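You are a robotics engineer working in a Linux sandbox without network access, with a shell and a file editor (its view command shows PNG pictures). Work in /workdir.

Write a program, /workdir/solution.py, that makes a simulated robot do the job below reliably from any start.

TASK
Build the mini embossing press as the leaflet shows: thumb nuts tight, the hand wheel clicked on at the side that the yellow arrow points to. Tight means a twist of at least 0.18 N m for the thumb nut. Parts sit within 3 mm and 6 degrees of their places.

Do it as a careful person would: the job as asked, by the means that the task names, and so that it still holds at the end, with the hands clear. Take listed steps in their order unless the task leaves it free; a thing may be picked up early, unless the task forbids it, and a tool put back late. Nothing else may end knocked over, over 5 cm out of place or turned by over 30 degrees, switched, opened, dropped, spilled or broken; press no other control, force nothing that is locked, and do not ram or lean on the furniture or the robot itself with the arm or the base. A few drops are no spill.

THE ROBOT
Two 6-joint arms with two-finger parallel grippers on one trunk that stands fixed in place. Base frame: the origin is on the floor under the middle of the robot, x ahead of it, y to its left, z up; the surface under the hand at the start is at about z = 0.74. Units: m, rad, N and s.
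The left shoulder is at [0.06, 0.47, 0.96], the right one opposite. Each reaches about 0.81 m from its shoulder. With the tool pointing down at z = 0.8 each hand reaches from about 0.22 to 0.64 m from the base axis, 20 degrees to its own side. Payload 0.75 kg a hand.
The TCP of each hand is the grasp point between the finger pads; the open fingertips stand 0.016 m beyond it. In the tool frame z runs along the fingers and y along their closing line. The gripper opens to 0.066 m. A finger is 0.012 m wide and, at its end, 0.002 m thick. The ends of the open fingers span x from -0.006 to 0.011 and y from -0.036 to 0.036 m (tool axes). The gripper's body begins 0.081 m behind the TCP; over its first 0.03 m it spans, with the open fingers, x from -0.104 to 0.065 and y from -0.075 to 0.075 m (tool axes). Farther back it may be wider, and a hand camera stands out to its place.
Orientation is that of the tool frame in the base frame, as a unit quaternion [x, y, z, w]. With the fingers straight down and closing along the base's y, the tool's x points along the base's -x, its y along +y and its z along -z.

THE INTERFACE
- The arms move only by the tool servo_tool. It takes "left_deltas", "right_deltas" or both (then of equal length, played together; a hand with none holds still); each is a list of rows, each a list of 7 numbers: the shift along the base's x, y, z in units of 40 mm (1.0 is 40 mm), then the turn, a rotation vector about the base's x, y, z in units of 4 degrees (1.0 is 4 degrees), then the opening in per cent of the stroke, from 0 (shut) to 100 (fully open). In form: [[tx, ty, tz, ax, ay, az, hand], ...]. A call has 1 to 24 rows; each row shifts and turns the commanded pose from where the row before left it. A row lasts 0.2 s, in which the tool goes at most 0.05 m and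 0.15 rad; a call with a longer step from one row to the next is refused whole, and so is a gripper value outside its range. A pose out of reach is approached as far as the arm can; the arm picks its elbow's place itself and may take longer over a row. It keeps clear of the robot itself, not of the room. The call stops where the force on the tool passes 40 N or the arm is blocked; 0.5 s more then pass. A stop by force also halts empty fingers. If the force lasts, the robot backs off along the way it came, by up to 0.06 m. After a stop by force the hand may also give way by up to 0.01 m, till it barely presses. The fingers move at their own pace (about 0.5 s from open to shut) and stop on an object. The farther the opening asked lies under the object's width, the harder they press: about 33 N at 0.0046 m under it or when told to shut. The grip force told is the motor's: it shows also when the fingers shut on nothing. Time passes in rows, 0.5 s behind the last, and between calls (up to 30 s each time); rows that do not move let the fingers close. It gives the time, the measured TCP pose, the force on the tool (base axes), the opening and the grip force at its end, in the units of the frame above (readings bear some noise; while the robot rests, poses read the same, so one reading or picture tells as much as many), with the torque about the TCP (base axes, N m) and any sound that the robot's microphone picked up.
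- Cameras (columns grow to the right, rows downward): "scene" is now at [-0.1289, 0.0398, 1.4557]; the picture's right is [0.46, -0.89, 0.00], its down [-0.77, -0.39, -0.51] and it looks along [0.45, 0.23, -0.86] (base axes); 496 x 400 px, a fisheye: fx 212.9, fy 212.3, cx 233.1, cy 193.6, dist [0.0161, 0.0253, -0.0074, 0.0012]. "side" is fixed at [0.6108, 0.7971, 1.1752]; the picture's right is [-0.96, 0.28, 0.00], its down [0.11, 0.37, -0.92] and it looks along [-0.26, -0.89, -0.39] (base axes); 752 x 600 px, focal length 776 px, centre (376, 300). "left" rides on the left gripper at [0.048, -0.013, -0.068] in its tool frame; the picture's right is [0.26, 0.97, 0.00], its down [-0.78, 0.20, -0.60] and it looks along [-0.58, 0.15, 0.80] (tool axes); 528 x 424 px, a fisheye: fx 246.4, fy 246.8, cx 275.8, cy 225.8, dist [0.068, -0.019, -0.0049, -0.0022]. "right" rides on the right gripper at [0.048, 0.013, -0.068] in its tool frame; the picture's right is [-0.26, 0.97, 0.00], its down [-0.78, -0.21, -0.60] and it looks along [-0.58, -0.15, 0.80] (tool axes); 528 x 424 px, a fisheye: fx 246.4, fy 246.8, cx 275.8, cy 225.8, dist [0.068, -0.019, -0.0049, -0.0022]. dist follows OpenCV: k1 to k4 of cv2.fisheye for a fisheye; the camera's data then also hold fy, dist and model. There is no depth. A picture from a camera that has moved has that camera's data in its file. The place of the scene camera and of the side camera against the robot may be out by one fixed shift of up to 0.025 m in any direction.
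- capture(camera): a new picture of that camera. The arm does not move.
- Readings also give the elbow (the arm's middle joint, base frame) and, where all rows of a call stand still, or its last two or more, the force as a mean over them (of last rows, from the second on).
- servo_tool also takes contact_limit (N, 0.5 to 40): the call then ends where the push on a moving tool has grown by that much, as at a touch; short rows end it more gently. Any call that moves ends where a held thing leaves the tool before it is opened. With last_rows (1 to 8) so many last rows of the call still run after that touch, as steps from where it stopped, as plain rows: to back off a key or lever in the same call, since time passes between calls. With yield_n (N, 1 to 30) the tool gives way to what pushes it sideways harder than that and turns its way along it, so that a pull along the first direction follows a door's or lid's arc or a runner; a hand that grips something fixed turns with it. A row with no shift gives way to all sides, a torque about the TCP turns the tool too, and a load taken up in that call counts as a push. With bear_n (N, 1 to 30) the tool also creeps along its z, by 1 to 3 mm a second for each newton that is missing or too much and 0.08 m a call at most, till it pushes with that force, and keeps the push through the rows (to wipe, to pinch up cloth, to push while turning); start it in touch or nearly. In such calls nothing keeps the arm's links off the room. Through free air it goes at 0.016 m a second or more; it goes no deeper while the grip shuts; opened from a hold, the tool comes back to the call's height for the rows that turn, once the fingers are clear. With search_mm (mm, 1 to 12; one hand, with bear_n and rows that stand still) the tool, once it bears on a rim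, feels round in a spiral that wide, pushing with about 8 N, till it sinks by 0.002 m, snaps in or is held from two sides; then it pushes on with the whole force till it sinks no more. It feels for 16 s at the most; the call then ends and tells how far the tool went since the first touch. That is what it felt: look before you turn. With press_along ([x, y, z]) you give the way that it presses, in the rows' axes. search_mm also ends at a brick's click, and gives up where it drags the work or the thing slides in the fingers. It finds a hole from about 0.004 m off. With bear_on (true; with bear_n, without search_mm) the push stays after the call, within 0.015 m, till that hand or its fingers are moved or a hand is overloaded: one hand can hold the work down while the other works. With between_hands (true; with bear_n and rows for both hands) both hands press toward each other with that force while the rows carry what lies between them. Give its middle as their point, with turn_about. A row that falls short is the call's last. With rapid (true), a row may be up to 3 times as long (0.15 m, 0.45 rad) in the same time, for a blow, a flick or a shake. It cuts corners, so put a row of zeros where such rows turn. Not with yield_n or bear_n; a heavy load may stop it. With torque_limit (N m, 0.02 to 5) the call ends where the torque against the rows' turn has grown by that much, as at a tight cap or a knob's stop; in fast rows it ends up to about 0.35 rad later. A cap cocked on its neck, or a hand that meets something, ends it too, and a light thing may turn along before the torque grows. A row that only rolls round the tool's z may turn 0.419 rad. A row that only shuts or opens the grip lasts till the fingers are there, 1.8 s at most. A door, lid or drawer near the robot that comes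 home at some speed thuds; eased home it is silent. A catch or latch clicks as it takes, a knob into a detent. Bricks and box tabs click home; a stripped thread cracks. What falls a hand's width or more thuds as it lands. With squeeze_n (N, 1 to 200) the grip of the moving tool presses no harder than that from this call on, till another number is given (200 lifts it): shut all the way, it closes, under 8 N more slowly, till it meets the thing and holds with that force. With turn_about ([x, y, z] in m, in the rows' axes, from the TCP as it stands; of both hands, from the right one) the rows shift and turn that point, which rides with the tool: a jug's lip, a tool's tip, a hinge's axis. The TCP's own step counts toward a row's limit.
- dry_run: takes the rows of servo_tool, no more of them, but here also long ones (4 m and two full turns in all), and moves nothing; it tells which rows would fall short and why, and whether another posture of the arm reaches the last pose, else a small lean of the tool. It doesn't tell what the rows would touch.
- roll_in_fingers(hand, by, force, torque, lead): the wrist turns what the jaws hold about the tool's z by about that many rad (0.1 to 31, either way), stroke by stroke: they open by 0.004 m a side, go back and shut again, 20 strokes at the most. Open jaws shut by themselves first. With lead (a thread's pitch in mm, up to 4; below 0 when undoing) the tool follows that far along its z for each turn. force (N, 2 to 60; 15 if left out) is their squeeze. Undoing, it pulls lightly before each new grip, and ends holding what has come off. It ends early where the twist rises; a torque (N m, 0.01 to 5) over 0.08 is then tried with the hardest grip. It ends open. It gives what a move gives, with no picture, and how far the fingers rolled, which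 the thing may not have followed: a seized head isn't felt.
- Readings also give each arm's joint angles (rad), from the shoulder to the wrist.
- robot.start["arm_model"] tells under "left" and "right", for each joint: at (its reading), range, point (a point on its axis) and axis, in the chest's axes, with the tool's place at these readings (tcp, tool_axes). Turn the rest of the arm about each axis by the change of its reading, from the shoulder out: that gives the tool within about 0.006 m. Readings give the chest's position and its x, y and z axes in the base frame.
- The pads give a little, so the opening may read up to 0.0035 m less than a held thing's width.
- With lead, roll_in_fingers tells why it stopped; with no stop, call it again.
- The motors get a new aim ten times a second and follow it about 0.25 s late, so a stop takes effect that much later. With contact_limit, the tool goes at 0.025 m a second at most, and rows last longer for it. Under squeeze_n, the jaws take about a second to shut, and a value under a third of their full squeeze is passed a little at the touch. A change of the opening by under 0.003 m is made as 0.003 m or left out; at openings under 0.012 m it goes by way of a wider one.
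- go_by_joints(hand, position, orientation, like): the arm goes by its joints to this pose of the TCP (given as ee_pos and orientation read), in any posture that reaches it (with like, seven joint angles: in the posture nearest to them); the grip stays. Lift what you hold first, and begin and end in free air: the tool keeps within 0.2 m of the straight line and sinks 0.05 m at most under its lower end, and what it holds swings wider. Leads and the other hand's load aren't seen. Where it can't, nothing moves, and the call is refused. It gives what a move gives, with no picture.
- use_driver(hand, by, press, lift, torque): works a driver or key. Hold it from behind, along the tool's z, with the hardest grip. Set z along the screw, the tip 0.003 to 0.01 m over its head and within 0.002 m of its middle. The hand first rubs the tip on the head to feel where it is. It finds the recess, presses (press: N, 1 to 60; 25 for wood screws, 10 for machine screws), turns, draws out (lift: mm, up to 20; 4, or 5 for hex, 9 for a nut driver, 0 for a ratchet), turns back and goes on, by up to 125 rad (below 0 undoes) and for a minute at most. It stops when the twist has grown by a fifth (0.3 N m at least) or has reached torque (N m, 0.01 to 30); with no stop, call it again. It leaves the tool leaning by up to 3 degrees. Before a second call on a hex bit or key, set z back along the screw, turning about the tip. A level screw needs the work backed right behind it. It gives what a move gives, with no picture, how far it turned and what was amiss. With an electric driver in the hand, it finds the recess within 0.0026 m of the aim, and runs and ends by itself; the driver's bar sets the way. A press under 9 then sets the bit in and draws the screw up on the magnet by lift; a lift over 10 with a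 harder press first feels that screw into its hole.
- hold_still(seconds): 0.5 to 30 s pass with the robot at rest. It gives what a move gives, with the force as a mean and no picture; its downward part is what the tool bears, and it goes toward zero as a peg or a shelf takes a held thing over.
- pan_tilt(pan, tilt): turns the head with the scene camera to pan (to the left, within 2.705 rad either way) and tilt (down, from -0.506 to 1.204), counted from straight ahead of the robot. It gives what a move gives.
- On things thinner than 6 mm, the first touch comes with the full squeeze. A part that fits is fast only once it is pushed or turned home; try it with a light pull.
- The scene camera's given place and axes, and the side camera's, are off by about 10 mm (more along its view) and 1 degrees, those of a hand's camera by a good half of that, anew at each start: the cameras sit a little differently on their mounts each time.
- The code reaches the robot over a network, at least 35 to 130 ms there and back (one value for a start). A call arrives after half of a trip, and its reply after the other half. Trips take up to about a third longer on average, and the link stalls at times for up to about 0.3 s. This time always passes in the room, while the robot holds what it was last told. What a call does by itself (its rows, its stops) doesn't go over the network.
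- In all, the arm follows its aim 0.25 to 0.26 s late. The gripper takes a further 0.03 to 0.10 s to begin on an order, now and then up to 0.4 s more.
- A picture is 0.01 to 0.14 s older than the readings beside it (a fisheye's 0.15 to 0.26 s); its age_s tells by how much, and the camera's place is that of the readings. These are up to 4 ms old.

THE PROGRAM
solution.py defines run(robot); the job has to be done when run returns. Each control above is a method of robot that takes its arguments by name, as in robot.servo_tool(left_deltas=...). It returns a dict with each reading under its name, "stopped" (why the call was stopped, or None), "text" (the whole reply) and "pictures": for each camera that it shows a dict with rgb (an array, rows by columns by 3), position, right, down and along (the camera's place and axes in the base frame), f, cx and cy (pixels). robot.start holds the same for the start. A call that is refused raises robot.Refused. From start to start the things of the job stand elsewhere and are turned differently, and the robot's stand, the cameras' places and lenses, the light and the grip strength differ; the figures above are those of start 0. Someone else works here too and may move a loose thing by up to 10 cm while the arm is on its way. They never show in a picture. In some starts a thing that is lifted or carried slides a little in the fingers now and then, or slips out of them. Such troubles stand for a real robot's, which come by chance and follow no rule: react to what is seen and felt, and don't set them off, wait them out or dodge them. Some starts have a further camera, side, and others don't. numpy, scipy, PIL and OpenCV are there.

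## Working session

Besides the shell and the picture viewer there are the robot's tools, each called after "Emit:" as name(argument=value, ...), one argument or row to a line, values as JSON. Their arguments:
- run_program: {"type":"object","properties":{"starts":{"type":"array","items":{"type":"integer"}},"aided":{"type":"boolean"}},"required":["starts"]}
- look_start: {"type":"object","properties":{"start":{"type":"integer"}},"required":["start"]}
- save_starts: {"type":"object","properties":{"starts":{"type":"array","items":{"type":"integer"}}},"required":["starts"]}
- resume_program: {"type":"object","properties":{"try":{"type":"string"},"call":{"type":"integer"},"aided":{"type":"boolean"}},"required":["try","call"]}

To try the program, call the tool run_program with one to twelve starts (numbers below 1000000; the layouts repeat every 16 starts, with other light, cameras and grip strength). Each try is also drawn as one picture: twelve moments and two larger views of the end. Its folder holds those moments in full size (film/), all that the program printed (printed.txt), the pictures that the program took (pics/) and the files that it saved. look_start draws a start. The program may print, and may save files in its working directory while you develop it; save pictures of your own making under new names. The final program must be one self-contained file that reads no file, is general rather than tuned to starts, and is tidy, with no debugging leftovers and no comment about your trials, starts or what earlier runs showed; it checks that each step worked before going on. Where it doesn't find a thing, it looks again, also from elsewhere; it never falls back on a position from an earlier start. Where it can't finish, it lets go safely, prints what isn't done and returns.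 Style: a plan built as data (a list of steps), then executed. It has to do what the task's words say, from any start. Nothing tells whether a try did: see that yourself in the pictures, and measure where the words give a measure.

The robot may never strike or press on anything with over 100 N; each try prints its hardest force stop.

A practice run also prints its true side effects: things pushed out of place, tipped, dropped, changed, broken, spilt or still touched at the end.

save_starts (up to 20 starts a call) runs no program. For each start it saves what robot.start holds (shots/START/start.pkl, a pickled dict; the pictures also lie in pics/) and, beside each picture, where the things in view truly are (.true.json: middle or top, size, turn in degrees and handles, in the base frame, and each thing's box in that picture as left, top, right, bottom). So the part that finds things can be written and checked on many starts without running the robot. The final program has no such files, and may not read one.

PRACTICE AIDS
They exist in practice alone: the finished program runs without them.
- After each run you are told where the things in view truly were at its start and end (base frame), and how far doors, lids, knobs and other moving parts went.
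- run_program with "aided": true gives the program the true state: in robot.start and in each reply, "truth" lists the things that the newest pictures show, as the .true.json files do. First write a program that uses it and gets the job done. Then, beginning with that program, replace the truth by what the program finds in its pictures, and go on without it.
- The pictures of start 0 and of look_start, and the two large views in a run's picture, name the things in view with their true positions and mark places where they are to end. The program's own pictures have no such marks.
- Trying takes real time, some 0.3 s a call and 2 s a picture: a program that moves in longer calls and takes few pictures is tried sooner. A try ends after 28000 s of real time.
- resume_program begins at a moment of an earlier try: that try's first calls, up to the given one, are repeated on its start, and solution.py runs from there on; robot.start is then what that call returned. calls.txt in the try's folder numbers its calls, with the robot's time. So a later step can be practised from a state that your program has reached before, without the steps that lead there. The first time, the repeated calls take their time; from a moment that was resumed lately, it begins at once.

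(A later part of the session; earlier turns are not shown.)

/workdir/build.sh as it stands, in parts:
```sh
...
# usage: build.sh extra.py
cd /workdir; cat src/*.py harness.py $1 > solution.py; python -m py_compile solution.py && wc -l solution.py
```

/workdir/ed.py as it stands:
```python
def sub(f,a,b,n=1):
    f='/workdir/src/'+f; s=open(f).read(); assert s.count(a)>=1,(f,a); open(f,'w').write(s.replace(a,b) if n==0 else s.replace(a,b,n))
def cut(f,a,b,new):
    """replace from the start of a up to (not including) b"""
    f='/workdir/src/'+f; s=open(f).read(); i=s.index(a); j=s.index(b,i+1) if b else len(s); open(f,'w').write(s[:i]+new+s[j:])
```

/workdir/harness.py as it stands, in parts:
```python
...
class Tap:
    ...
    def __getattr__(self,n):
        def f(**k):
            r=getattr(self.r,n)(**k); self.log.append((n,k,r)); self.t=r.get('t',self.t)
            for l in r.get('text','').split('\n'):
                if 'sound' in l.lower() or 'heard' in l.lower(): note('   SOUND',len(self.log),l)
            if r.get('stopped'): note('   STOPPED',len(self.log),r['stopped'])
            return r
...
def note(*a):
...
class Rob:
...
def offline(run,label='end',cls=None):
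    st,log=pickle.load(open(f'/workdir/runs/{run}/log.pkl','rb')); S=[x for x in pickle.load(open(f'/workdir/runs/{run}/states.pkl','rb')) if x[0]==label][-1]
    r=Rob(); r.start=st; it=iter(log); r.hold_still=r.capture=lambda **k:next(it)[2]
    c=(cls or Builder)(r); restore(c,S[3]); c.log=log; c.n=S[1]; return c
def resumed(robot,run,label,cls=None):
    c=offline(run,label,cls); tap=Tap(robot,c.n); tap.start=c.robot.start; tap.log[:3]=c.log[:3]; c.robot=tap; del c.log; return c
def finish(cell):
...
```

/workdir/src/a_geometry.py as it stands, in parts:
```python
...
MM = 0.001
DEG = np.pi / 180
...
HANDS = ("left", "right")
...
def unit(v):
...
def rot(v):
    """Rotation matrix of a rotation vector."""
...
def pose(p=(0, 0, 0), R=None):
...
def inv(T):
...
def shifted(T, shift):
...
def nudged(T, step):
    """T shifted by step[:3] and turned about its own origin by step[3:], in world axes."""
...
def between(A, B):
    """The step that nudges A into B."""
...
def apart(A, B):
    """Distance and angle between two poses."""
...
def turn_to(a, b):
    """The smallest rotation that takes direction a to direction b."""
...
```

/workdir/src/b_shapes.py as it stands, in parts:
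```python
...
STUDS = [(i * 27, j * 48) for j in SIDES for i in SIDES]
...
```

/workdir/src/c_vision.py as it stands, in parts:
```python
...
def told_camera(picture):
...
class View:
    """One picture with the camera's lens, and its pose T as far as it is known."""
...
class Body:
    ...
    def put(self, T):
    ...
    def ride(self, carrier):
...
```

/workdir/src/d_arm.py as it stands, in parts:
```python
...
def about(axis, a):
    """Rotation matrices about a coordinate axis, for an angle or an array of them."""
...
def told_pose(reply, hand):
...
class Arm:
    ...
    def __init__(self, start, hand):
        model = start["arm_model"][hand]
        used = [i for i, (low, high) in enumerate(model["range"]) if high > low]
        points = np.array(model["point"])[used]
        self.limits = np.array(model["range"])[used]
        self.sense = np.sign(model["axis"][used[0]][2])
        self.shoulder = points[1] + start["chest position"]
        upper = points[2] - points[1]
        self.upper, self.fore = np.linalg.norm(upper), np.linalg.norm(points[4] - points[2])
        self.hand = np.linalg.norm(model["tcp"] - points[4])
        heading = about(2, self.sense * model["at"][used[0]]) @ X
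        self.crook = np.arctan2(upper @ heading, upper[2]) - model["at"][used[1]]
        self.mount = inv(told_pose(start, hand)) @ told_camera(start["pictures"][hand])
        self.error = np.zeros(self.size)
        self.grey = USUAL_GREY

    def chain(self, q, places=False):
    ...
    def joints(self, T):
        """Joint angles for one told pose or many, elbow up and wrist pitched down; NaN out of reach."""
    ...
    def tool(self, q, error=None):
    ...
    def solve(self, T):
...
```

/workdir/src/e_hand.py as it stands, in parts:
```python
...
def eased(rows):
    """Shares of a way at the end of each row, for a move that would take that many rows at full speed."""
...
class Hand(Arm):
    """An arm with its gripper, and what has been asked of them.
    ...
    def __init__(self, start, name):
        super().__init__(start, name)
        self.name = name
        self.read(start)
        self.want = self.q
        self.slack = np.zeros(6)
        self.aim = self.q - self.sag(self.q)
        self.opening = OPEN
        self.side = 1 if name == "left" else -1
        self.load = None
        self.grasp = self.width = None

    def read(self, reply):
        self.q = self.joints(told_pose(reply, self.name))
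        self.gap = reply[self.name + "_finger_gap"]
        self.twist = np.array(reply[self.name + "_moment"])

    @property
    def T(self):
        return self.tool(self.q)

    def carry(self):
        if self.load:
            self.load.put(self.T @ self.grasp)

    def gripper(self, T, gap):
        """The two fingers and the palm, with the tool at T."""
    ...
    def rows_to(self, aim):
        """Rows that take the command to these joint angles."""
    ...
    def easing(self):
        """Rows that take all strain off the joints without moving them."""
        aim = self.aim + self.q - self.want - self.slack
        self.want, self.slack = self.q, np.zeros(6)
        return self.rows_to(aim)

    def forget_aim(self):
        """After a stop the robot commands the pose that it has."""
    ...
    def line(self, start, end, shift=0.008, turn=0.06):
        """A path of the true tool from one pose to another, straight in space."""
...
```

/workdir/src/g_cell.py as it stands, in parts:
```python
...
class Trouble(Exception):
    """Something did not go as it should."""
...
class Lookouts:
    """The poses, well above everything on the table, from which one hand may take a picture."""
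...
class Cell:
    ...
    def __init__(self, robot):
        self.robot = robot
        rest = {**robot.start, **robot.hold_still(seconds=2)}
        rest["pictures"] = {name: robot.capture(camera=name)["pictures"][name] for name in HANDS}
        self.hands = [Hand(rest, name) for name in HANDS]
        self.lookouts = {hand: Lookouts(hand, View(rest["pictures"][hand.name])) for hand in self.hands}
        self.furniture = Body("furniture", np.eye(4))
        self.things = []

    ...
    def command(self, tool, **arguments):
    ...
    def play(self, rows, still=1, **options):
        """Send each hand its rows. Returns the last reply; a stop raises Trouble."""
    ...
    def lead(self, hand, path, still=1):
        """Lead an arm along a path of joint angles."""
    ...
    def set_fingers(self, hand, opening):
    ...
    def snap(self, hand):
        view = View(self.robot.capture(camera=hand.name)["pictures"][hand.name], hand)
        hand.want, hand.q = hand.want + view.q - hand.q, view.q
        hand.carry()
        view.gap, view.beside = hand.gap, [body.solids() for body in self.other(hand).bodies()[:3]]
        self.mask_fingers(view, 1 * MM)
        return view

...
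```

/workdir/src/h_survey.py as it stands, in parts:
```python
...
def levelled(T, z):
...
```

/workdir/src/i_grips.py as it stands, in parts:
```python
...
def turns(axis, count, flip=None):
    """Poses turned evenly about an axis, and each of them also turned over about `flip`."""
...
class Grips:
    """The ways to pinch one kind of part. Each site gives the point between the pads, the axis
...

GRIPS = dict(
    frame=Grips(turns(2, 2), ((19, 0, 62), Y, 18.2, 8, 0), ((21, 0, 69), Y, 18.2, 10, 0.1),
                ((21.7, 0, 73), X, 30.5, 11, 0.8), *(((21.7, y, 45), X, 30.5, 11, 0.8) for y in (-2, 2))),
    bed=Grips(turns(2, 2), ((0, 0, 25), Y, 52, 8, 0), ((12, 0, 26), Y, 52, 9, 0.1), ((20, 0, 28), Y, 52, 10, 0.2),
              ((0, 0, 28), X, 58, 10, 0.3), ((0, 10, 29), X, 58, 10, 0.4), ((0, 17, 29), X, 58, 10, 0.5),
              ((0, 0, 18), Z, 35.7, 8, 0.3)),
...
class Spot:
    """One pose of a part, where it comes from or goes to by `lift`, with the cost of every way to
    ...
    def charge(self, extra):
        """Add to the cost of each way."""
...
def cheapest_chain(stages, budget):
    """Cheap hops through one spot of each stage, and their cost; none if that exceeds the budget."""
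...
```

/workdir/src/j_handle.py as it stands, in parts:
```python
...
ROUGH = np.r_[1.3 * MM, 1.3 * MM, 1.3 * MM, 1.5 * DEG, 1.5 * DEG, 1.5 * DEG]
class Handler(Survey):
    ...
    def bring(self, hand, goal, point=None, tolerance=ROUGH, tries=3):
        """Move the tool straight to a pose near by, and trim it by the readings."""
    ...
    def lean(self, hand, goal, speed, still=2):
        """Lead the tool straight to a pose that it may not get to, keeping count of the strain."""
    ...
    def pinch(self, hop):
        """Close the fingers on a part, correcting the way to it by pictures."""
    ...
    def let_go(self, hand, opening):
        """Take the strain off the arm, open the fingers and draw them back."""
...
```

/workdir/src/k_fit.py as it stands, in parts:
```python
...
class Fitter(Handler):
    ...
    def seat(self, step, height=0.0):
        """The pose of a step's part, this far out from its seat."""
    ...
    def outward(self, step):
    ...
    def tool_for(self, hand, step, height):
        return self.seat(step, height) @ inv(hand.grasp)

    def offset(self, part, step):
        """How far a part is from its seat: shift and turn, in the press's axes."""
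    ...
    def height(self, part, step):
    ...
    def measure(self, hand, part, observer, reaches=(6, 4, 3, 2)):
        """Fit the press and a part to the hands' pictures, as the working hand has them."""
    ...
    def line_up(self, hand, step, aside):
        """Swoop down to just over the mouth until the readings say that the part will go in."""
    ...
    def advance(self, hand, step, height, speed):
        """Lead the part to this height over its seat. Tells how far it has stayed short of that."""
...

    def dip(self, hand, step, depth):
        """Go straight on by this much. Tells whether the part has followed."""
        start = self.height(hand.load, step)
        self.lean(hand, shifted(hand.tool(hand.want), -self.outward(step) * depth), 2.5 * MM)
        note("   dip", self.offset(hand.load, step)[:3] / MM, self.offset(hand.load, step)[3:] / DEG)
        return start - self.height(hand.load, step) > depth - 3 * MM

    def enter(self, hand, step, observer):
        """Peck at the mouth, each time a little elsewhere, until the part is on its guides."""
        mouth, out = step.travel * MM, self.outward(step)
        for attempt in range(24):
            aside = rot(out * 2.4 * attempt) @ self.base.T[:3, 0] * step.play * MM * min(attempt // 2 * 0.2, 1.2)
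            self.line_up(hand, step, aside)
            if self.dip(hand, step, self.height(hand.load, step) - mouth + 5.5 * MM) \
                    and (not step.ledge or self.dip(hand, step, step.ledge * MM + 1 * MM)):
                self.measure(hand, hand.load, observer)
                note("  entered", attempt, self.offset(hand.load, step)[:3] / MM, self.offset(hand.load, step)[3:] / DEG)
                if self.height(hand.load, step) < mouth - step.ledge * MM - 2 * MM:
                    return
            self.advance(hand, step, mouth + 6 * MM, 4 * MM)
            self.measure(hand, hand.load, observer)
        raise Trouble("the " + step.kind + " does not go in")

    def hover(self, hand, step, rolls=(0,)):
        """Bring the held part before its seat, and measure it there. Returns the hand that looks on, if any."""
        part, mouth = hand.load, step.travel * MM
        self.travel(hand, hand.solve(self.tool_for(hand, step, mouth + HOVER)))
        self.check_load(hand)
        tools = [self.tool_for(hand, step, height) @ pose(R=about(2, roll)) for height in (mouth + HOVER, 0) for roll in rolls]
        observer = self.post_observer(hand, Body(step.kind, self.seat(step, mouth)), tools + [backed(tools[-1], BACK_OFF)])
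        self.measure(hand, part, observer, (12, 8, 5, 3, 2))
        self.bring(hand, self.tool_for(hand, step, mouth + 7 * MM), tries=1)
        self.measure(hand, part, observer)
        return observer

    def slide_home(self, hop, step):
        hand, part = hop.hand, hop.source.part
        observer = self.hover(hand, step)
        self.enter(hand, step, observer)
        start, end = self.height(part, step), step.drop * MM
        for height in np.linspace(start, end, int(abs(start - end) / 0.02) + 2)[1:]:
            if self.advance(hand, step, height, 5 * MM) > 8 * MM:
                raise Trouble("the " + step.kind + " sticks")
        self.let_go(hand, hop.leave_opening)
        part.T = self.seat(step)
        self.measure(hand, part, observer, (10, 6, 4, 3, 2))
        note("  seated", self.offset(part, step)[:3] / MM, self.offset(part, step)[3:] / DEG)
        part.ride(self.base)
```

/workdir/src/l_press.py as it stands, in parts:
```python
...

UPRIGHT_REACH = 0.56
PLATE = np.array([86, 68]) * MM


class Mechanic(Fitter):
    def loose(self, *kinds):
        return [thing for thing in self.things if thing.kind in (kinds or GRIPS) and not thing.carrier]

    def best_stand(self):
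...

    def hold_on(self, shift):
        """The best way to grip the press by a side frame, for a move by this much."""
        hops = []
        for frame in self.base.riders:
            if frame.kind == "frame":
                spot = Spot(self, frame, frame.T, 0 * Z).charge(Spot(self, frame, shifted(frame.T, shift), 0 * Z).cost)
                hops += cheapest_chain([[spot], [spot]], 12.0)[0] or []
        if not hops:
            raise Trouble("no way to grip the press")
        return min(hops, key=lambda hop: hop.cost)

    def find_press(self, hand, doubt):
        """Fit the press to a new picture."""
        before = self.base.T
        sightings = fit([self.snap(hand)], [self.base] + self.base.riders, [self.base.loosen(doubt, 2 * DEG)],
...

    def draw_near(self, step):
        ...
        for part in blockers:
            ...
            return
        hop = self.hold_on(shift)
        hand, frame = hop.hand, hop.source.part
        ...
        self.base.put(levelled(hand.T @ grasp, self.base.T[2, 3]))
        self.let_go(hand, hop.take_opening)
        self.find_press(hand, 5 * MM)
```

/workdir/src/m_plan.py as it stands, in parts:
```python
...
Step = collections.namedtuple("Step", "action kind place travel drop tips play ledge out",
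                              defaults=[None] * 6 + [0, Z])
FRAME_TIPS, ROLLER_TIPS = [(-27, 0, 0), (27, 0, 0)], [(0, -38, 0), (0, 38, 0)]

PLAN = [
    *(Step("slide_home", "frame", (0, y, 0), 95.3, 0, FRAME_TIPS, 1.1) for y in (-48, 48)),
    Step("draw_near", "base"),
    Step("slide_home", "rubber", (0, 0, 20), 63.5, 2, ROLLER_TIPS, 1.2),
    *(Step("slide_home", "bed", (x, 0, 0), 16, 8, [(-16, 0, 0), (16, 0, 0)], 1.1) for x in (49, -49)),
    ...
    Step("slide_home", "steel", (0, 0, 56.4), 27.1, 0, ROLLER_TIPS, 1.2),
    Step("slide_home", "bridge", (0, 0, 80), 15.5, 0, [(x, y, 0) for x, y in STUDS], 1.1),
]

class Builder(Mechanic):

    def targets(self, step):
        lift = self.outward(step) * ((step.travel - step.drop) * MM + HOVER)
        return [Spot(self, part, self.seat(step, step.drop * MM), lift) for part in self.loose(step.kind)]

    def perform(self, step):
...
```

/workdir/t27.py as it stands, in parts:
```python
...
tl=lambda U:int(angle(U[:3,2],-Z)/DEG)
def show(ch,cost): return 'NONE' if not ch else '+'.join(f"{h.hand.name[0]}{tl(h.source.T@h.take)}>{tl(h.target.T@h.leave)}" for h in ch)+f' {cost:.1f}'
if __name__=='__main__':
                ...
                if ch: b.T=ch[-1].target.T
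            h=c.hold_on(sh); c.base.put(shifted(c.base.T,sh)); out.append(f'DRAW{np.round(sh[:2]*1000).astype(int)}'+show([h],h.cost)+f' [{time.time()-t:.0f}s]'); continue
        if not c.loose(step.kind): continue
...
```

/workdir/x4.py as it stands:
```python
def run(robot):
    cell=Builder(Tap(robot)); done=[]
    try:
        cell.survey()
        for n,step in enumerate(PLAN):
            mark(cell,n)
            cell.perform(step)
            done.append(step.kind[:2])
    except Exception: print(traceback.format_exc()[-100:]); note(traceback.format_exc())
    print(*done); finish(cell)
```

```bash
cd /workdir; python - <<'E'
from ed import *
sub('d_arm.py','''        self.mount = inv(told_pose(start, hand)) @ told_camera(start["pictures"][hand])
''','''        self.side = 1 if hand == "left" else -1
        self.mount = pose(np.array([47.52, -12.56 * self.side, -67.82]) * MM,
                          about(2, (90 - 14.81 * self.side) * DEG) @ about(0, -36.63 * DEG))
''')
sub('e_hand.py','''        self.name = name
        self.read(start)
''','''        self.name = name
        self.bias, self.snaps = np.zeros(6), 0
        self.read(start)
''')
sub('e_hand.py','''        self.side = 1 if name == "left" else -1
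''','')
sub('e_hand.py','''        self.q = self.joints(told_pose(reply, self.name))
''','''        self.told = told_pose(reply, self.name)
        self.q = self.joints(nudged(self.told, self.bias))
''')
sub('e_hand.py','''    @property
    def T(self):''','''    def reread(self, q):
        """Take over the posture that comes with a picture, and learn from it the bias of the other readings."""
        self.snaps += 1
        self.bias += (between(self.told, self.chain(q)) - self.bias) / min(self.snaps, 12)
        self.want, self.q = self.want + q - self.q, q
        self.carry()

    @property
    def T(self):''')
sub('g_cell.py','''        hand.want, hand.q = hand.want + view.q - hand.q, view.q
        hand.carry()
''','''        hand.reread(view.q)
''')
sub('g_cell.py','''        rest = {**robot.start, **robot.hold_still(seconds=2)}
        rest["pictures"] = {name: robot.capture(camera=name)["pictures"][name] for name in HANDS}
        self.hands = [Hand(rest, name) for name in HANDS]
        self.lookouts = {hand: Lookouts(hand, View(rest["pictures"][hand.name])) for hand in self.hands}
''','''        self.hands = [Hand(robot.start, name) for name in HANDS]
        self.lookouts = {hand: Lookouts(hand, View(robot.start["pictures"][hand.name])) for hand in self.hands}
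''')
sub('i_grips.py','''GRIPS = dict(
''','''GRIPS = dict(
    base=Grips(turns(2, 2), ((49, 0, 10), X, 40, 9, 0), ((65, 0, 10), Y, 8, 9, 1.5)),
''')
cut('l_press.py','    def hold_on','    def find_press','')
sub('l_press.py','''        return [thing for thing in self.things if thing.kind in (kinds or GRIPS) and not thing.carrier]''','''        return [thing for thing in self.things
                if thing.kind in (kinds or GRIPS) and thing is not self.base and not thing.carrier]''')
cut('l_press.py','        hop = self.hold_on(shift)',None,'''        spot = Spot(self, self.base, self.base.T, 0 * Z).charge(Spot(self, self.base, shifted(self.base.T, shift), 0 * Z).cost)
        hops, _ = cheapest_chain([[spot], [spot]], 12.0)
        if not hops:
            raise Trouble("no way to grip the base")
        hand = hops[0].hand
        self.pinch(hops[0])
        start, grasp = hand.T, inv(hand.T) @ self.base.T
        for _ in range(12):
            left = (start[:3, 3] + shift - hand.T[:3, 3]) * [1, 1, 0.5]
            note("  drag", left / MM, between(hand.T, hand.tool(hand.want))[:3] / MM, between(start, hand.T)[3:] / DEG)
            if np.linalg.norm(left) < 6 * MM or apart(hand.T, hand.tool(hand.want))[0] > 0.09:
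                break
            self.lean(hand, shifted(hand.tool(hand.want), unit(left) * np.clip(np.linalg.norm(left), 0.01, 0.04)), 6 * MM)
        self.play({hand: hand.easing()}, 2)
        self.base.put(levelled(hand.T @ grasp, self.base.T[2, 3]))
        hand.want = hand.q
        self.let_go(hand, hops[0].take_opening)
        self.find_press(hand, 5 * MM)
''')
sub('m_plan.py','''    Step("draw_near", "base"),
''','')
sub('m_plan.py','''PLAN = [
''','''PLAN = [
    Step("draw_near", "base"),
''')
sub('e_hand.py','''        return self.rows_to(aim)

    def forget''','''        start = self.aim
        return [row for share in eased(np.abs(aim - start).max() / 0.03) for row in self.rows_to(start + (aim - start) * share)]

    def forget''')
cut('k_fit.py','    def enter(self','    def hover(','''    def wiggle(self, hand, step, height, size):
        """Bear on the part towards this height and work it to and fro, all round."""
        goal, out = self.tool_for(hand, step, height), self.outward(step)
        petals = [rot(out * turn) @ self.base.T[:3, 0] * size * np.sin(3 * turn) for turn in np.linspace(0, np.pi, 19)]
        self.lead(hand, hand.line(hand.tool(hand.want), goal, 4 * MM) + [hand.solve(shifted(goal, v)) for v in petals], 2)
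        note("   wiggle", self.offset(hand.load, step)[:3] / MM, self.offset(hand.load, step)[3:] / DEG)

    def work_down(self, hand, step, observer, end, tries):
        """Lead a part along its guides, wiggling it where it catches. Tells whether it has got there."""
        catches = 0
        while self.height(hand.load, step) > end + 3 * MM:
            start = self.height(hand.load, step)
            stride = 6 * MM if start > (step.travel - step.ledge - 4) * MM else 14 * MM
            if self.advance(hand, step, max(start - stride, end), 4 * MM) > 3 * MM:
                caught = self.height(hand.load, step)
                self.wiggle(hand, step, max(caught - 6 * MM, end - 2 * MM), (3 + catches % 3) * MM)
                if self.height(hand.load, step) > max(caught - 2.5 * MM, end + 3 * MM):
                    catches += 1
                    self.advance(hand, step, caught + 2 * MM, 4 * MM)
                    self.measure(hand, hand.load, observer)
                    if catches == tries:
                        return False
        return True

    def enter(self, hand, step, observer):
        """Peck at the mouth, each time a little elsewhere, until the part is on its guides; then lead it in."""
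        mouth, out = step.travel * MM, self.outward(step)
        for attempt in range(24):
            aside = rot(out * 2.4 * attempt) @ self.base.T[:3, 0] * step.play * MM * min(attempt // 2 * 0.2, 1.2)
            self.line_up(hand, step, aside)
            self.dip(hand, step, self.height(hand.load, step) - mouth + 5 * MM)
            if self.height(hand.load, step) < mouth - 2 * MM:
                self.measure(hand, hand.load, observer)
                note("  entered", attempt, self.offset(hand.load, step)[:3] / MM, self.offset(hand.load, step)[3:] / DEG)
                if self.height(hand.load, step) < mouth - 2 * MM and self.work_down(hand, step, observer, step.drop * MM, 6):
                    return
            self.advance(hand, step, mouth + 6 * MM, 4 * MM)
            self.measure(hand, hand.load, observer)
        raise Trouble("the " + step.kind + " does not go in")

''')
cut('k_fit.py','    def dip(self','    def wiggle','''    def dip(self, hand, step, depth):
        """Go straight on by this much."""
        self.lean(hand, shifted(hand.tool(hand.want), -self.outward(step) * depth), 2.5 * MM)
        note("   dip", self.offset(hand.load, step)[:3] / MM, self.offset(hand.load, step)[3:] / DEG)

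''')
cut('k_fit.py','        start, end = self.height(part, step), step.drop * MM','        self.let_go(hand','')
sub('k_fit.py','''        part.ride(self.base)
''','''        part.T = self.seat(step)
        part.ride(self.base)
''')
sub('m_plan.py','95.3, 0, FRAME_TIPS, 1.1)','95.3, 0, FRAME_TIPS, 1.1, 7.5)')
sub('m_plan.py','15.5, 0, [(x, y, 0) for x, y in STUDS], 1.1)','15.5, 0, [(x, y, 0) for x, y in STUDS], 1.1, 7.5)')
s=open('t27.py').read()
s=s.replace("            h=c.hold_on(sh); c.base","            sp=Spot(c,c.base,c.base.T,0*Z).charge(Spot(c,c.base,shifted(c.base.T,sh),0*Z).cost); ch,cost=cheapest_chain([[sp],[sp]],12.); c.base").replace("show([h],h.cost)","show(ch,cost)")
open('t27.py','w').write(s)
E
export OMP_NUM_THREADS=1; (python t27.py 0 2 3 4 5 6 > o1.txt 2>&1 &  python t27.py 7 8 11 13 14 15 > o2.txt 2>&1; wait); cat o1.txt o2.txt; ./build.sh x4.py
```

```text
0 [0.39 0.01] clear nut l4>0 0.8|clear nut r2>0 1.2|DRAW[-96 -24]l0>0 1.8 [3s]|fra:l30>30 0.3|fra:l6>6 0.2|rub:l3>0 0.2|bed:r7>5 2.5 [14s]|bed:l6>18 0.3|blo:l23>24 1.2|blo:l24>24+l0>0 2.4|ste:r6>11 0.1|bri:r7>11 1.5
2 [ 0.43 -0.11] clear block r12>12 0.1|clear nut r30>30 1.5|DRAW[-104  -40]r0>0 1.8 [4s]|fra:l30>30+r36>36 1.8|fra:l42>42 0.7|rub:r42>42+r23>11 3.0 [21s]|bed:r1>0 0.4|bed:l13>12+r48>48 2.2|blo:r18>18 1.4|blo:l42>42 1.5|ste:r0>0 0.0|bri:r23>0 0.6
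3 [ 0.38 -0.09] clear nut l3>6 1.4|clear nut r8>12 1.2|DRAW[-104  -16]r0>0 1.4 [4s]|fra:l18>18+r18>18 1.3|fra:l30>30 0.3|rub:l13>32 1.1 [11s]|bed:r6>5 0.3|bed:l28>30 0.7|blo:l7>12+r42>48 6.9 [15s]|blo:NONE|ste:r1>0 0.0|bri:r0>6 0.6
4 [ 0.39 -0.  ] clear nut l4>0 0.8|clear nut r9>6 1.0|DRAW[-96 -32]l0>0 1.7 [4s]|fra:l30>30 0.4|fra:l6>6 0.2|rub:l6>6 0.3|bed:l6>6 2.1 [10s]|bed:r12>12 0.3|blo:l32>30 1.2|blo:l44>48 2.7|ste:r6>11 0.1|bri:r30>54 1.3
5 [0.43 0.11] clear nut l3>6 2.8|clear nut l20>18 3.3|DRAW[-104   32]l0>0 1.7 [37s]|fra:l12>12 0.2|fra:l6>6 0.2|rub:l3>0 0.1|bed:l1>0 0.5|bed:r32>30+l18>18 3.0 [8s]|blo:l1>0 0.9|blo:l44>42+l24>24 3.1|ste:r18>43 0.9|bri:NONE
6 [ 0.38 -0.  ] clear nut l2>0 1.4|clear nut r13>12 1.4|DRAW[-104  -32]l0>0 1.7 [5s]|fra:l30>30 0.4|fra:l6>6 0.2|rub:l5>0 0.2|bed:r14>5 2.1 [11s]|bed:l6>18 0.4|blo:l23>24 1.2|blo:NONE|ste:r7>11 0.1|bri:r7>6 0.7
7 [0.38 0.01] clear nut l2>0 1.3|clear nut r3>0 1.3|DRAW[-104  -24]l0>0 1.7 [5s]|fra:l24>24 0.3|fra:l6>6 0.2|rub:l3>0 0.2|bed:l7>6 1.5|bed:r6>6 0.3|blo:l16>18 1.2|blo:l34>54 2.0 [11s]|ste:r6>11 0.1|bri:r28>66 1.2
8 [ 0.39 -0.09] DRAW[-48 -16]r0>0 1.3 [1s]|fra:r42>42 0.9|fra:l30>30 0.3|rub:r21>12 1.1 [9s]|bed:r6>5 0.3|bed:l29>30 0.7|blo:r1>0 1.0|blo:l52>36+r6>5 2.7|ste:r5>5 0.0|bri:r5>0 0.4
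11 [ 0.42 -0.12] DRAW[-16   0]r0>0 1.2 [1s]|fra:r24>24 0.4|fra:l48>48 0.7|rub:r12>0 0.5|bed:r5>5 0.3|bed:l0>0+r6>6 1.1|blo:r30>30 1.3|blo:l42>42 1.7|ste:r8>0 0.1|bri:r0>0 0.4
13 [ 0.38 -0.08] clear block r1>0 0.1|clear nut r2>6 1.8|DRAW[-104   -8]r0>0 1.4 [4s]|fra:l18>18+r24>24 1.3|fra:l24>24 0.3|rub:l6>21 0.8 [9s]|bed:r5>5 0.3|bed:l18>18 0.5|blo:r0>0 0.9|blo:l17>18 1.1|ste:r0>0 0.0|bri:r4>6 0.7
14 [0.38 0.09] clear nut l4>0 1.3|clear nut l7>6 1.1|DRAW[-104    8]l0>0 1.3 [3s]|fra:l6>6 0.2|fra:l0>0 0.2|rub:l8>0 0.2|bed:l6>5 0.3|bed:r16>24 0.8|blo:l1>0 0.9|blo:l43>42 1.7|ste:r13>23 0.3|bri:r47>54 1.6
15 [ 0.44 -0.13] DRAW[-48  -8]r0>0 1.2 [1s]|fra:r36>36 0.6|fra:l54>54 1.1|rub:r16>12 0.6|bed:r12>5 0.3|bed:l7>6+r6>6 1.2|blo:r1>0 0.9|blo:l5>6+r0>0 1.8|ste:r5>5 0.0|bri:r27>48 1.2
2030 solution.py
```

```bash
cd /workdir; cat >> src/l_press.py <<'E'

    def start_thread(self, hand, step, observer):
        """Set the nut on its stud and turn it by most of a turn, until it holds against a light pull."""
        mouth = step.travel * MM
        for attempt in range(8):
            self.line_up(hand, step, rot(Z * 2.4 * attempt) @ X * 0.15 * MM * attempt)
            self.dip(hand, step, self.height(hand.load, step) - mouth + 4 * MM)
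            self.roll(hand, 2 * WRIST_TURN)
            note("  rolled", self.offset(hand.load, step)[:3] / MM, hand.twist)
            low = hand.T
            self.lean(hand, shifted(low, 9 * MM * Z), 3 * MM)
            note("  pulled", self.offset(hand.load, step)[:3] / MM)
            if hand.T[2, 3] < low[2, 3] + 3 * MM:
                return
            self.roll(hand, -2 * WRIST_TURN)
            self.measure(hand, hand.load, observer)
        raise Trouble("the nut does not take the thread")

    def roll(self, hand, turn):
        """Turn the tool about its own axis."""
        self.lead(hand, [hand.want + np.r_[np.zeros(5), hand.sense * turn * share] for share in eased(abs(turn) / 0.13)])

    def screw_on(self, hop, step):
        hand, nut = hop.hand, hop.source.part
        wrist = hand.solve(self.tool_for(hand, step, 0))[5]
        hand.grasp = hand.grasp @ pose(R=about(2, -WRIST_TURN - hand.sense * wrist))
        hand.carry()
        observer = self.hover(hand, step, np.arange(0, 6, 0.7))
        self.start_thread(hand, step, observer)
        self.play({hand: hand.easing()}, 2)
        hand.load = None
        self.set_fingers(hand, 34 * MM)
        hand.want = hand.q
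        self.roll(hand, -WRIST_TURN)
        for _ in range(4):
            self.measure(hand, nut, observer)
            note("  nut at", self.offset(nut, step)[:3] / MM, self.offset(nut, step)[3:] / DEG)
            upright = turn_to(hand.T[:3, 2], -self.outward(step)) @ hand.T[:3, :3]
            self.bring(hand, pose(self.seat(step, self.height(nut, step) + 12 * MM)[:3, 3], upright), tolerance=ROUGH / 2)
            reply = self.command("roll_in_fingers", hand=hand.name, by=31, force=20, torque=0.3, lead=1)
            hand.forget_aim()
            hand.opening = hand.gap
            note("  ROLL", reply["text"].split("\n")[0], [l for l in reply["text"].split("\n") if not l.startswith(("left", "right", "t:", "chest", "head"))])
            nut.T = self.seat(step, inv(self.seat(step))[2] @ hand.T[:, 3] - 12 * MM)
            if "twist" in reply["text"]:
                break
        self.let_go(hand, 40 * MM)
        self.measure(hand, nut, observer)
        note("  seated", self.offset(nut, step)[:3] / MM, self.offset(nut, step)[3:] / DEG)
        nut.ride(self.base)

    def click_on(self, hop, step):
        hand, wheel = hop.hand, hop.source.part
        observer = self.hover(hand, step)
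        self.enter(hand, step, observer)
        for push in range(8):
            self.dip(hand, step, 8 * MM)
            self.measure(hand, wheel, observer)
            note("  pushed", self.offset(wheel, step)[:3] / MM, self.offset(wheel, step)[3:] / DEG, self.robot.log[-3][2][hand.name + "_wrist_force"])
            if "click" in self.robot.log[-3][2]["text"]:
                break
        self.let_go(hand, hop.leave_opening)
        self.measure(hand, wheel, observer)
        note("  seated", self.offset(wheel, step)[:3] / MM, self.offset(wheel, step)[3:] / DEG)
        wheel.ride(self.base)
E
python - <<'E'
from ed import *
sub('l_press.py','UPRIGHT_REACH = 0.56\n','UPRIGHT_REACH = 0.56\nWRIST_TURN = 2.6\n')
sub('m_plan.py',''']


class Builder''','''    *(Step("screw_on", "nut", (x, y, 95.3), 7.3, 7.3, [(0, 0, -7.3)], 1.0) for x, y in STUDS),
    Step("click_on", "wheel", (0, -64, 56.4), 12.2, 5, [(0, 0, 0)], 1.0, 0, -Y),
]


class Builder''')
sub('m_plan.py','''        return [Spot(self, part, self.seat(step, step.drop * MM), lift) for part in self.loose(step.kind)]
''','''        spots = [Spot(self, part, self.seat(step, step.drop * MM), lift) for part in self.loose(step.kind)]
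        if step.action == "screw_on":
            return [spot.charge(np.where(spot.tools[..., 2, 2] < -0.999, 0, np.inf)) for spot in spots]
        return spots
''')
sub('k_fit.py','''        return self.seat(step, height) @ inv(hand.grasp)
''','''        grasp = hand.grasp
        if step.action == "screw_on":
            grasp = pose(grasp[:3, 3], turn_to(grasp[:3, 2], -Z) @ grasp[:3, :3])
        return self.seat(step, height) @ inv(grasp)
''')
sub('../harness.py',"if 'sound' in l.lower() or 'heard' in l.lower()","if 'sound' in l.lower() or 'heard' in l.lower() or 'click' in l.lower()")
s=open('harness.py').read()
s=s.replace("r=Rob(); r.start=st; it=iter(log); r.hold_still=r.capture=lambda **k:next(it)[2]","r=Rob(); r.start=st").replace(" tap.log[:3]=c.log[:3];","")
open('harness.py','w').write(s)
E
./build.sh x4.py
```

```text
2104 solution.py
```

Emit:
run_program(
  starts=[0,8,11,13,15],
)

```text
start 0: the program ran to its end; ended at 251 s after 105 calls; force stops 0; side effects: mp base is still touched; picture: runs/015_start0/film.png
truly, at the start (base frame, m): side frame middle [0.535, 0.155, 0.788], turned -90.0 degrees; bearing block middle [0.461, 0.317, 0.761], turned 95.0 degrees; feed bed middle [0.622, 0.309, 0.764], turned 84.0 degrees; side frame middle [0.535, 0.213, 0.788], turned -90.0 degrees; bearing block middle [0.6, 0.108, 0.761], turned -11.0 degrees; feed bed middle [0.581, -0.26, 0.766], turned -155.0 degrees; rubber roller middle [0.349, 0.225, 0.765], turned 4.0 degrees; steel roller middle [0.349, -0.165, 0.765], turned 4.0 degrees; top bridge middle [0.551, -0.118, 0.774], turned -155.0 degrees; thumb nut middle [0.292, 0.07, 0.756], turned -156.0 degrees; thumb nut middle [0.306, -0.012, 0.756], turned -18.0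 degrees; thumb nut middle [0.435, -0.095, 0.756], turned -90.0 degrees; thumb nut middle [0.443, -0.148, 0.756], turned -143.0 degrees; hand wheel middle [0.425, -0.239, 0.775], turned 15.0 degrees; grey project board middle [0.45, 0.03, 0.753], turned -90.0 degrees; press base middle [0.485, 0.03, 0.805], turned -90.0 degrees
truly, at the end (base frame, m): side frame middle [0.535, 0.155, 0.788], turned -90.0 degrees; bearing block middle [0.461, 0.317, 0.761], turned 95.0 degrees; feed bed middle [0.622, 0.309, 0.764], turned 84.0 degrees; side frame middle [0.535, 0.213, 0.788], turned -90.0 degrees; bearing block middle [0.6, 0.108, 0.761], turned -11.0 degrees; feed bed middle [0.581, -0.26, 0.766], turned -155.0 degrees; rubber roller middle [0.349, 0.225, 0.765], turned 4.0 degrees; steel roller middle [0.349, -0.165, 0.765], turned 4.0 degrees; top bridge middle [0.551, -0.118, 0.774], turned -155.0 degrees; thumb nut middle [0.421, 0.231, 0.756], turned 84.0 degrees; thumb nut middle [0.313, -0.089, 0.756], turned -14.0 degrees; thumb nut middle [0.435, -0.095, 0.756], turned -90.0 degrees; thumb nut middle [0.443, -0.148, 0.756], turned -143.0 degrees; hand wheel middle [0.425, -0.239, 0.776], turned -6.0 degrees; press base middle [0.436, 0.031, 0.805], turned -88.0 degrees; grey project board middle [0.45, 0.03, 0.753], turned -90.0 degrees
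left hand): the arm was blocked (hand on the other arm); the commanded pose is now the measured one

start 8: the program ran to its end; ended at 274 s after 100 calls; force stops 0; side effects: none; picture: runs/015_start8/film.png
truly, at the start (base frame, m): side frame middle [0.485, 0.055, 0.788], turned -90.0 degrees; bearing block middle [0.39, 0.284, 0.752], turned -97.0 degrees; feed bed middle [0.434, 0.179, 0.766], turned 163.0 degrees; side frame middle [0.485, 0.113, 0.788], turned -90.0 degrees; bearing block middle [0.266, 0.02, 0.761], turned 175.0 degrees; feed bed middle [0.385, -0.455, 0.757], turned 120.0 degrees; rubber roller middle [0.299, 0.125, 0.765], turned 4.0 degrees; steel roller middle [0.299, -0.266, 0.765], turned 4.0 degrees; top bridge middle [0.545, -0.353, 0.767], turned 179.0 degrees; thumb nut middle [0.309, 0.036, 0.756], turned -112.0 degrees; thumb nut middle [0.264, -0.146, 0.756], turned -128.0 degrees; thumb nut middle [0.462, -0.228, 0.756], turned -118.0 degrees; thumb nut middle [0.385, -0.255, 0.756], turned -90.0 degrees; hand wheel middle [0.375, -0.339, 0.775], turned 14.0 degrees; press base middle [0.435, -0.07, 0.805], turned -90.0 degrees; grey project board middle [0.4, -0.07, 0.753], turned -90.0 degrees
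truly, at the end (base frame, m): side frame middle [0.485, 0.055, 0.788], turned -90.0 degrees; bearing block middle [0.39, 0.284, 0.752], turned -97.0 degrees; feed bed middle [0.434, 0.179, 0.766], turned 163.0 degrees; side frame middle [0.485, 0.113, 0.788], turned -90.0 degrees; bearing block middle [0.266, 0.02, 0.761], turned 175.0 degrees; feed bed middle [0.385, -0.455, 0.757], turned 120.0 degrees; rubber roller middle [0.299, 0.125, 0.765], turned 4.0 degrees; steel roller middle [0.299, -0.266, 0.765], turned 4.0 degrees; top bridge middle [0.545, -0.353, 0.767], turned 179.0 degrees; thumb nut middle [0.309, 0.036, 0.756], turned -112.0 degrees; thumb nut middle [0.264, -0.146, 0.756], turned -128.0 degrees; thumb nut middle [0.462, -0.228, 0.756], turned -118.0 degrees; thumb nut middle [0.385, -0.255, 0.756], turned -90.0 degrees; hand wheel middle [0.375, -0.339, 0.776], turned -171.0 degrees; press base middle [0.39, -0.089, 0.805], turned -89.0 degrees; grey project board middle [0.4, -0.07, 0.753], turned -90.0 degrees
   raise Missing("the press is not where it was")
<run_path>.Missing: the press is not where it was

start 11: the program ran to its end; ended at 1262 s after 486 calls; force stops 1, the hardest at 48 N; side effects: mp cheek1 is still touched; mp bed0 is still touched; picture: runs/015_start11/film.png
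truly, at the start (base frame, m): side frame middle [0.485, 0.005, 0.788], turned -90.0 degrees; bearing block middle [0.342, 0.09, 0.761], turned 109.0 degrees; feed bed middle [0.417, 0.202, 0.766], turned 26.0 degrees; side frame middle [0.485, 0.063, 0.788], turned -90.0 degrees; bearing block middle [0.491, 0.206, 0.761], turned -161.0 degrees; feed bed middle [0.536, -0.412, 0.766], turned -49.0 degrees; rubber roller middle [0.299, 0.075, 0.765], turned 4.0 degrees; steel roller middle [0.299, -0.315, 0.765], turned 4.0 degrees; top bridge middle [0.485, -0.28, 0.774], turned -90.0 degrees; thumb nut middle [0.296, -0.064, 0.756], turned 51.0 degrees; thumb nut middle [0.279, -0.206, 0.756], turned -75.0 degrees; thumb nut middle [0.36, -0.282, 0.756], turned -166.0 degrees; thumb nut middle [0.418, -0.326, 0.756], turned 79.0 degrees; hand wheel middle [0.375, -0.389, 0.775], turned 14.0 degrees; press base middle [0.435, -0.12, 0.805], turned -90.0 degrees; grey project board middle [0.4, -0.12, 0.753], turned -90.0 degrees
truly, at the end (base frame, m): side frame middle [0.424, -0.172, 0.804], turned -90.0 degrees; bearing block middle [0.342, 0.09, 0.761], turned 109.0 degrees; feed bed middle [0.397, 0.164, 0.766], turned 61.0 degrees; side frame middle [0.574, 0.155, 0.797], turned -104.0 degrees; bearing block middle [0.491, 0.206, 0.761], turned -161.0 degrees; feed bed middle [0.536, -0.412, 0.766], turned -49.0 degrees; rubber roller middle [0.299, 0.075, 0.765], turned 4.0 degrees; steel roller middle [0.299, -0.315, 0.765], turned 4.0 degrees; top bridge middle [0.485, -0.28, 0.774], turned -90.0 degrees; thumb nut middle [0.296, -0.064, 0.756], turned 51.0 degrees; thumb nut middle [0.279, -0.206, 0.756], turned -75.0 degrees; thumb nut middle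 [0.36, -0.282, 0.756], turned -166.0 degrees; thumb nut middle [0.418, -0.326, 0.756], turned 79.0 degrees; hand wheel middle [0.375, -0.389, 0.776], turned -179.0 degrees; press base middle [0.423, -0.124, 0.805], turned -90.0 degrees; grey project board middle [0.4, -0.12, 0.753], turned -90.0 degrees
ts limit at 48 N (the readings are from after the stop); the commanded pose is now the measured one

ba fr

start 13: the program ran to its end; ended at 259 s after 104 calls; force stops 0; side effects: none; picture: runs/015_start13/film.png
truly, at the start (base frame, m): side frame middle [0.535, 0.055, 0.788], turned -90.0 degrees; bearing block middle [0.426, 0.192, 0.761], turned -166.0 degrees; feed bed middle [0.527, 0.243, 0.766], turned 22.0 degrees; side frame middle [0.535, 0.113, 0.788], turned -90.0 degrees; bearing block middle [0.342, -0.049, 0.761], turned -74.0 degrees; feed bed middle [0.464, -0.435, 0.757], turned -80.0 degrees; rubber roller middle [0.349, 0.125, 0.765], turned 4.0 degrees; steel roller middle [0.349, -0.266, 0.765], turned 4.0 degrees; top bridge middle [0.573, -0.22, 0.774], turned 124.0 degrees; thumb nut middle [0.292, 0.042, 0.756], turned 172.0 degrees; thumb nut middle [0.297, -0.115, 0.756], turned 87.0 degrees; thumb nut middle [0.458, -0.213, 0.756], turned 107.0 degrees; thumb nut middle [0.435, -0.255, 0.756], turned -90.0 degrees; hand wheel middle [0.425, -0.339, 0.775], turned 14.0 degrees; grey project board middle [0.45, -0.07, 0.753], turned -90.0 degrees; press base middle [0.485, -0.07, 0.805], turned -90.0 degrees
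truly, at the end (base frame, m): side frame middle [0.535, 0.055, 0.788], turned -90.0 degrees; bearing block middle [0.426, 0.192, 0.761], turned -166.0 degrees; feed bed middle [0.527, 0.243, 0.766], turned 22.0 degrees; side frame middle [0.535, 0.113, 0.788], turned -90.0 degrees; bearing block middle [0.331, 0.026, 0.761], turned -1.0 degrees; feed bed middle [0.464, -0.435, 0.757], turned -80.0 degrees; rubber roller middle [0.349, 0.125, 0.765], turned 4.0 degrees; steel roller middle [0.348, -0.266, 0.765], turned 4.0 degrees; top bridge middle [0.572, -0.22, 0.774], turned 124.0 degrees; thumb nut middle [0.292, 0.042, 0.756], turned 172.0 degrees; thumb nut middle [0.407, -0.189, 0.756], turned -18.0 degrees; thumb nut middle [0.458, -0.213, 0.756], turned 107.0 degrees; thumb nut middle [0.435, -0.255, 0.756], turned -90.0 degrees; hand wheel middle [0.425, -0.339, 0.776], turned -179.0 degrees; press base middle [0.38, -0.076, 0.805], turned -88.0 degrees; grey project board middle [0.45, -0.07, 0.753], turned -90.0 degrees
   raise Missing("the press is not where it was")
<run_path>.Missing: the press is not where it was

start 15: the program ran to its end; ended at 315 s after 138 calls; force stops 0; side effects: none; picture: runs/015_start15/film.png
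truly, at the start (base frame, m): side frame middle [0.535, 0.005, 0.788], turned -90.0 degrees; bearing block middle [0.416, 0.175, 0.761], turned 20.0 degrees; feed bed middle [0.514, 0.125, 0.766], turned 28.0 degrees; side frame middle [0.535, 0.063, 0.788], turned -90.0 degrees; bearing block middle [0.41, -0.239, 0.761], turned 174.0 degrees; feed bed middle [0.483, -0.478, 0.763], turned -133.0 degrees; rubber roller middle [0.349, 0.075, 0.765], turned 4.0 degrees; steel roller middle [0.349, -0.316, 0.765], turned 4.0 degrees; top bridge middle [0.608, -0.281, 0.767], turned -116.0 degrees; thumb nut middle [0.319, -0.101, 0.756], turned -123.0 degrees; thumb nut middle [0.276, -0.153, 0.752], turned -89.0 degrees; thumb nut middle [0.451, -0.264, 0.756], turned 88.0 degrees; thumb nut middle [0.455, -0.329, 0.756], turned -49.0 degrees; hand wheel middle [0.425, -0.389, 0.775], turned 14.0 degrees; press base middle [0.485, -0.12, 0.805], turned -90.0 degrees; grey project board middle [0.45, -0.12, 0.753], turned -90.0 degrees
truly, at the end (base frame, m): side frame middle [0.448, -0.187, 0.804], turned -88.0 degrees; bearing block middle [0.416, 0.175, 0.761], turned 20.0 degrees; feed bed middle [0.514, 0.125, 0.766], turned 28.0 degrees; side frame middle [0.448, 0.001, 0.788], turned 180.0 degrees; bearing block middle [0.41, -0.239, 0.761], turned 174.0 degrees; feed bed middle [0.483, -0.478, 0.763], turned -133.0 degrees; rubber roller middle [0.349, 0.075, 0.765], turned 4.0 degrees; steel roller middle [0.349, -0.316, 0.765], turned 4.0 degrees; top bridge middle [0.608, -0.281, 0.767], turned -116.0 degrees; thumb nut middle [0.319, -0.101, 0.756], turned -123.0 degrees; thumb nut middle [0.276, -0.153, 0.752], turned -89.0 degrees; thumb nut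 middle [0.451, -0.264, 0.756], turned 88.0 degrees; thumb nut middle [0.455, -0.329, 0.756], turned -49.0 degrees; hand wheel middle [0.425, -0.389, 0.776], turned -13.0 degrees; press base middle [0.448, -0.139, 0.805], turned -89.0 degrees; grey project board middle [0.45, -0.12, 0.753], turned -90.0 degrees
ind + " did not stay where it was put")
<run_path>.Missing: the frame did not stay where it was put

ba fr
```

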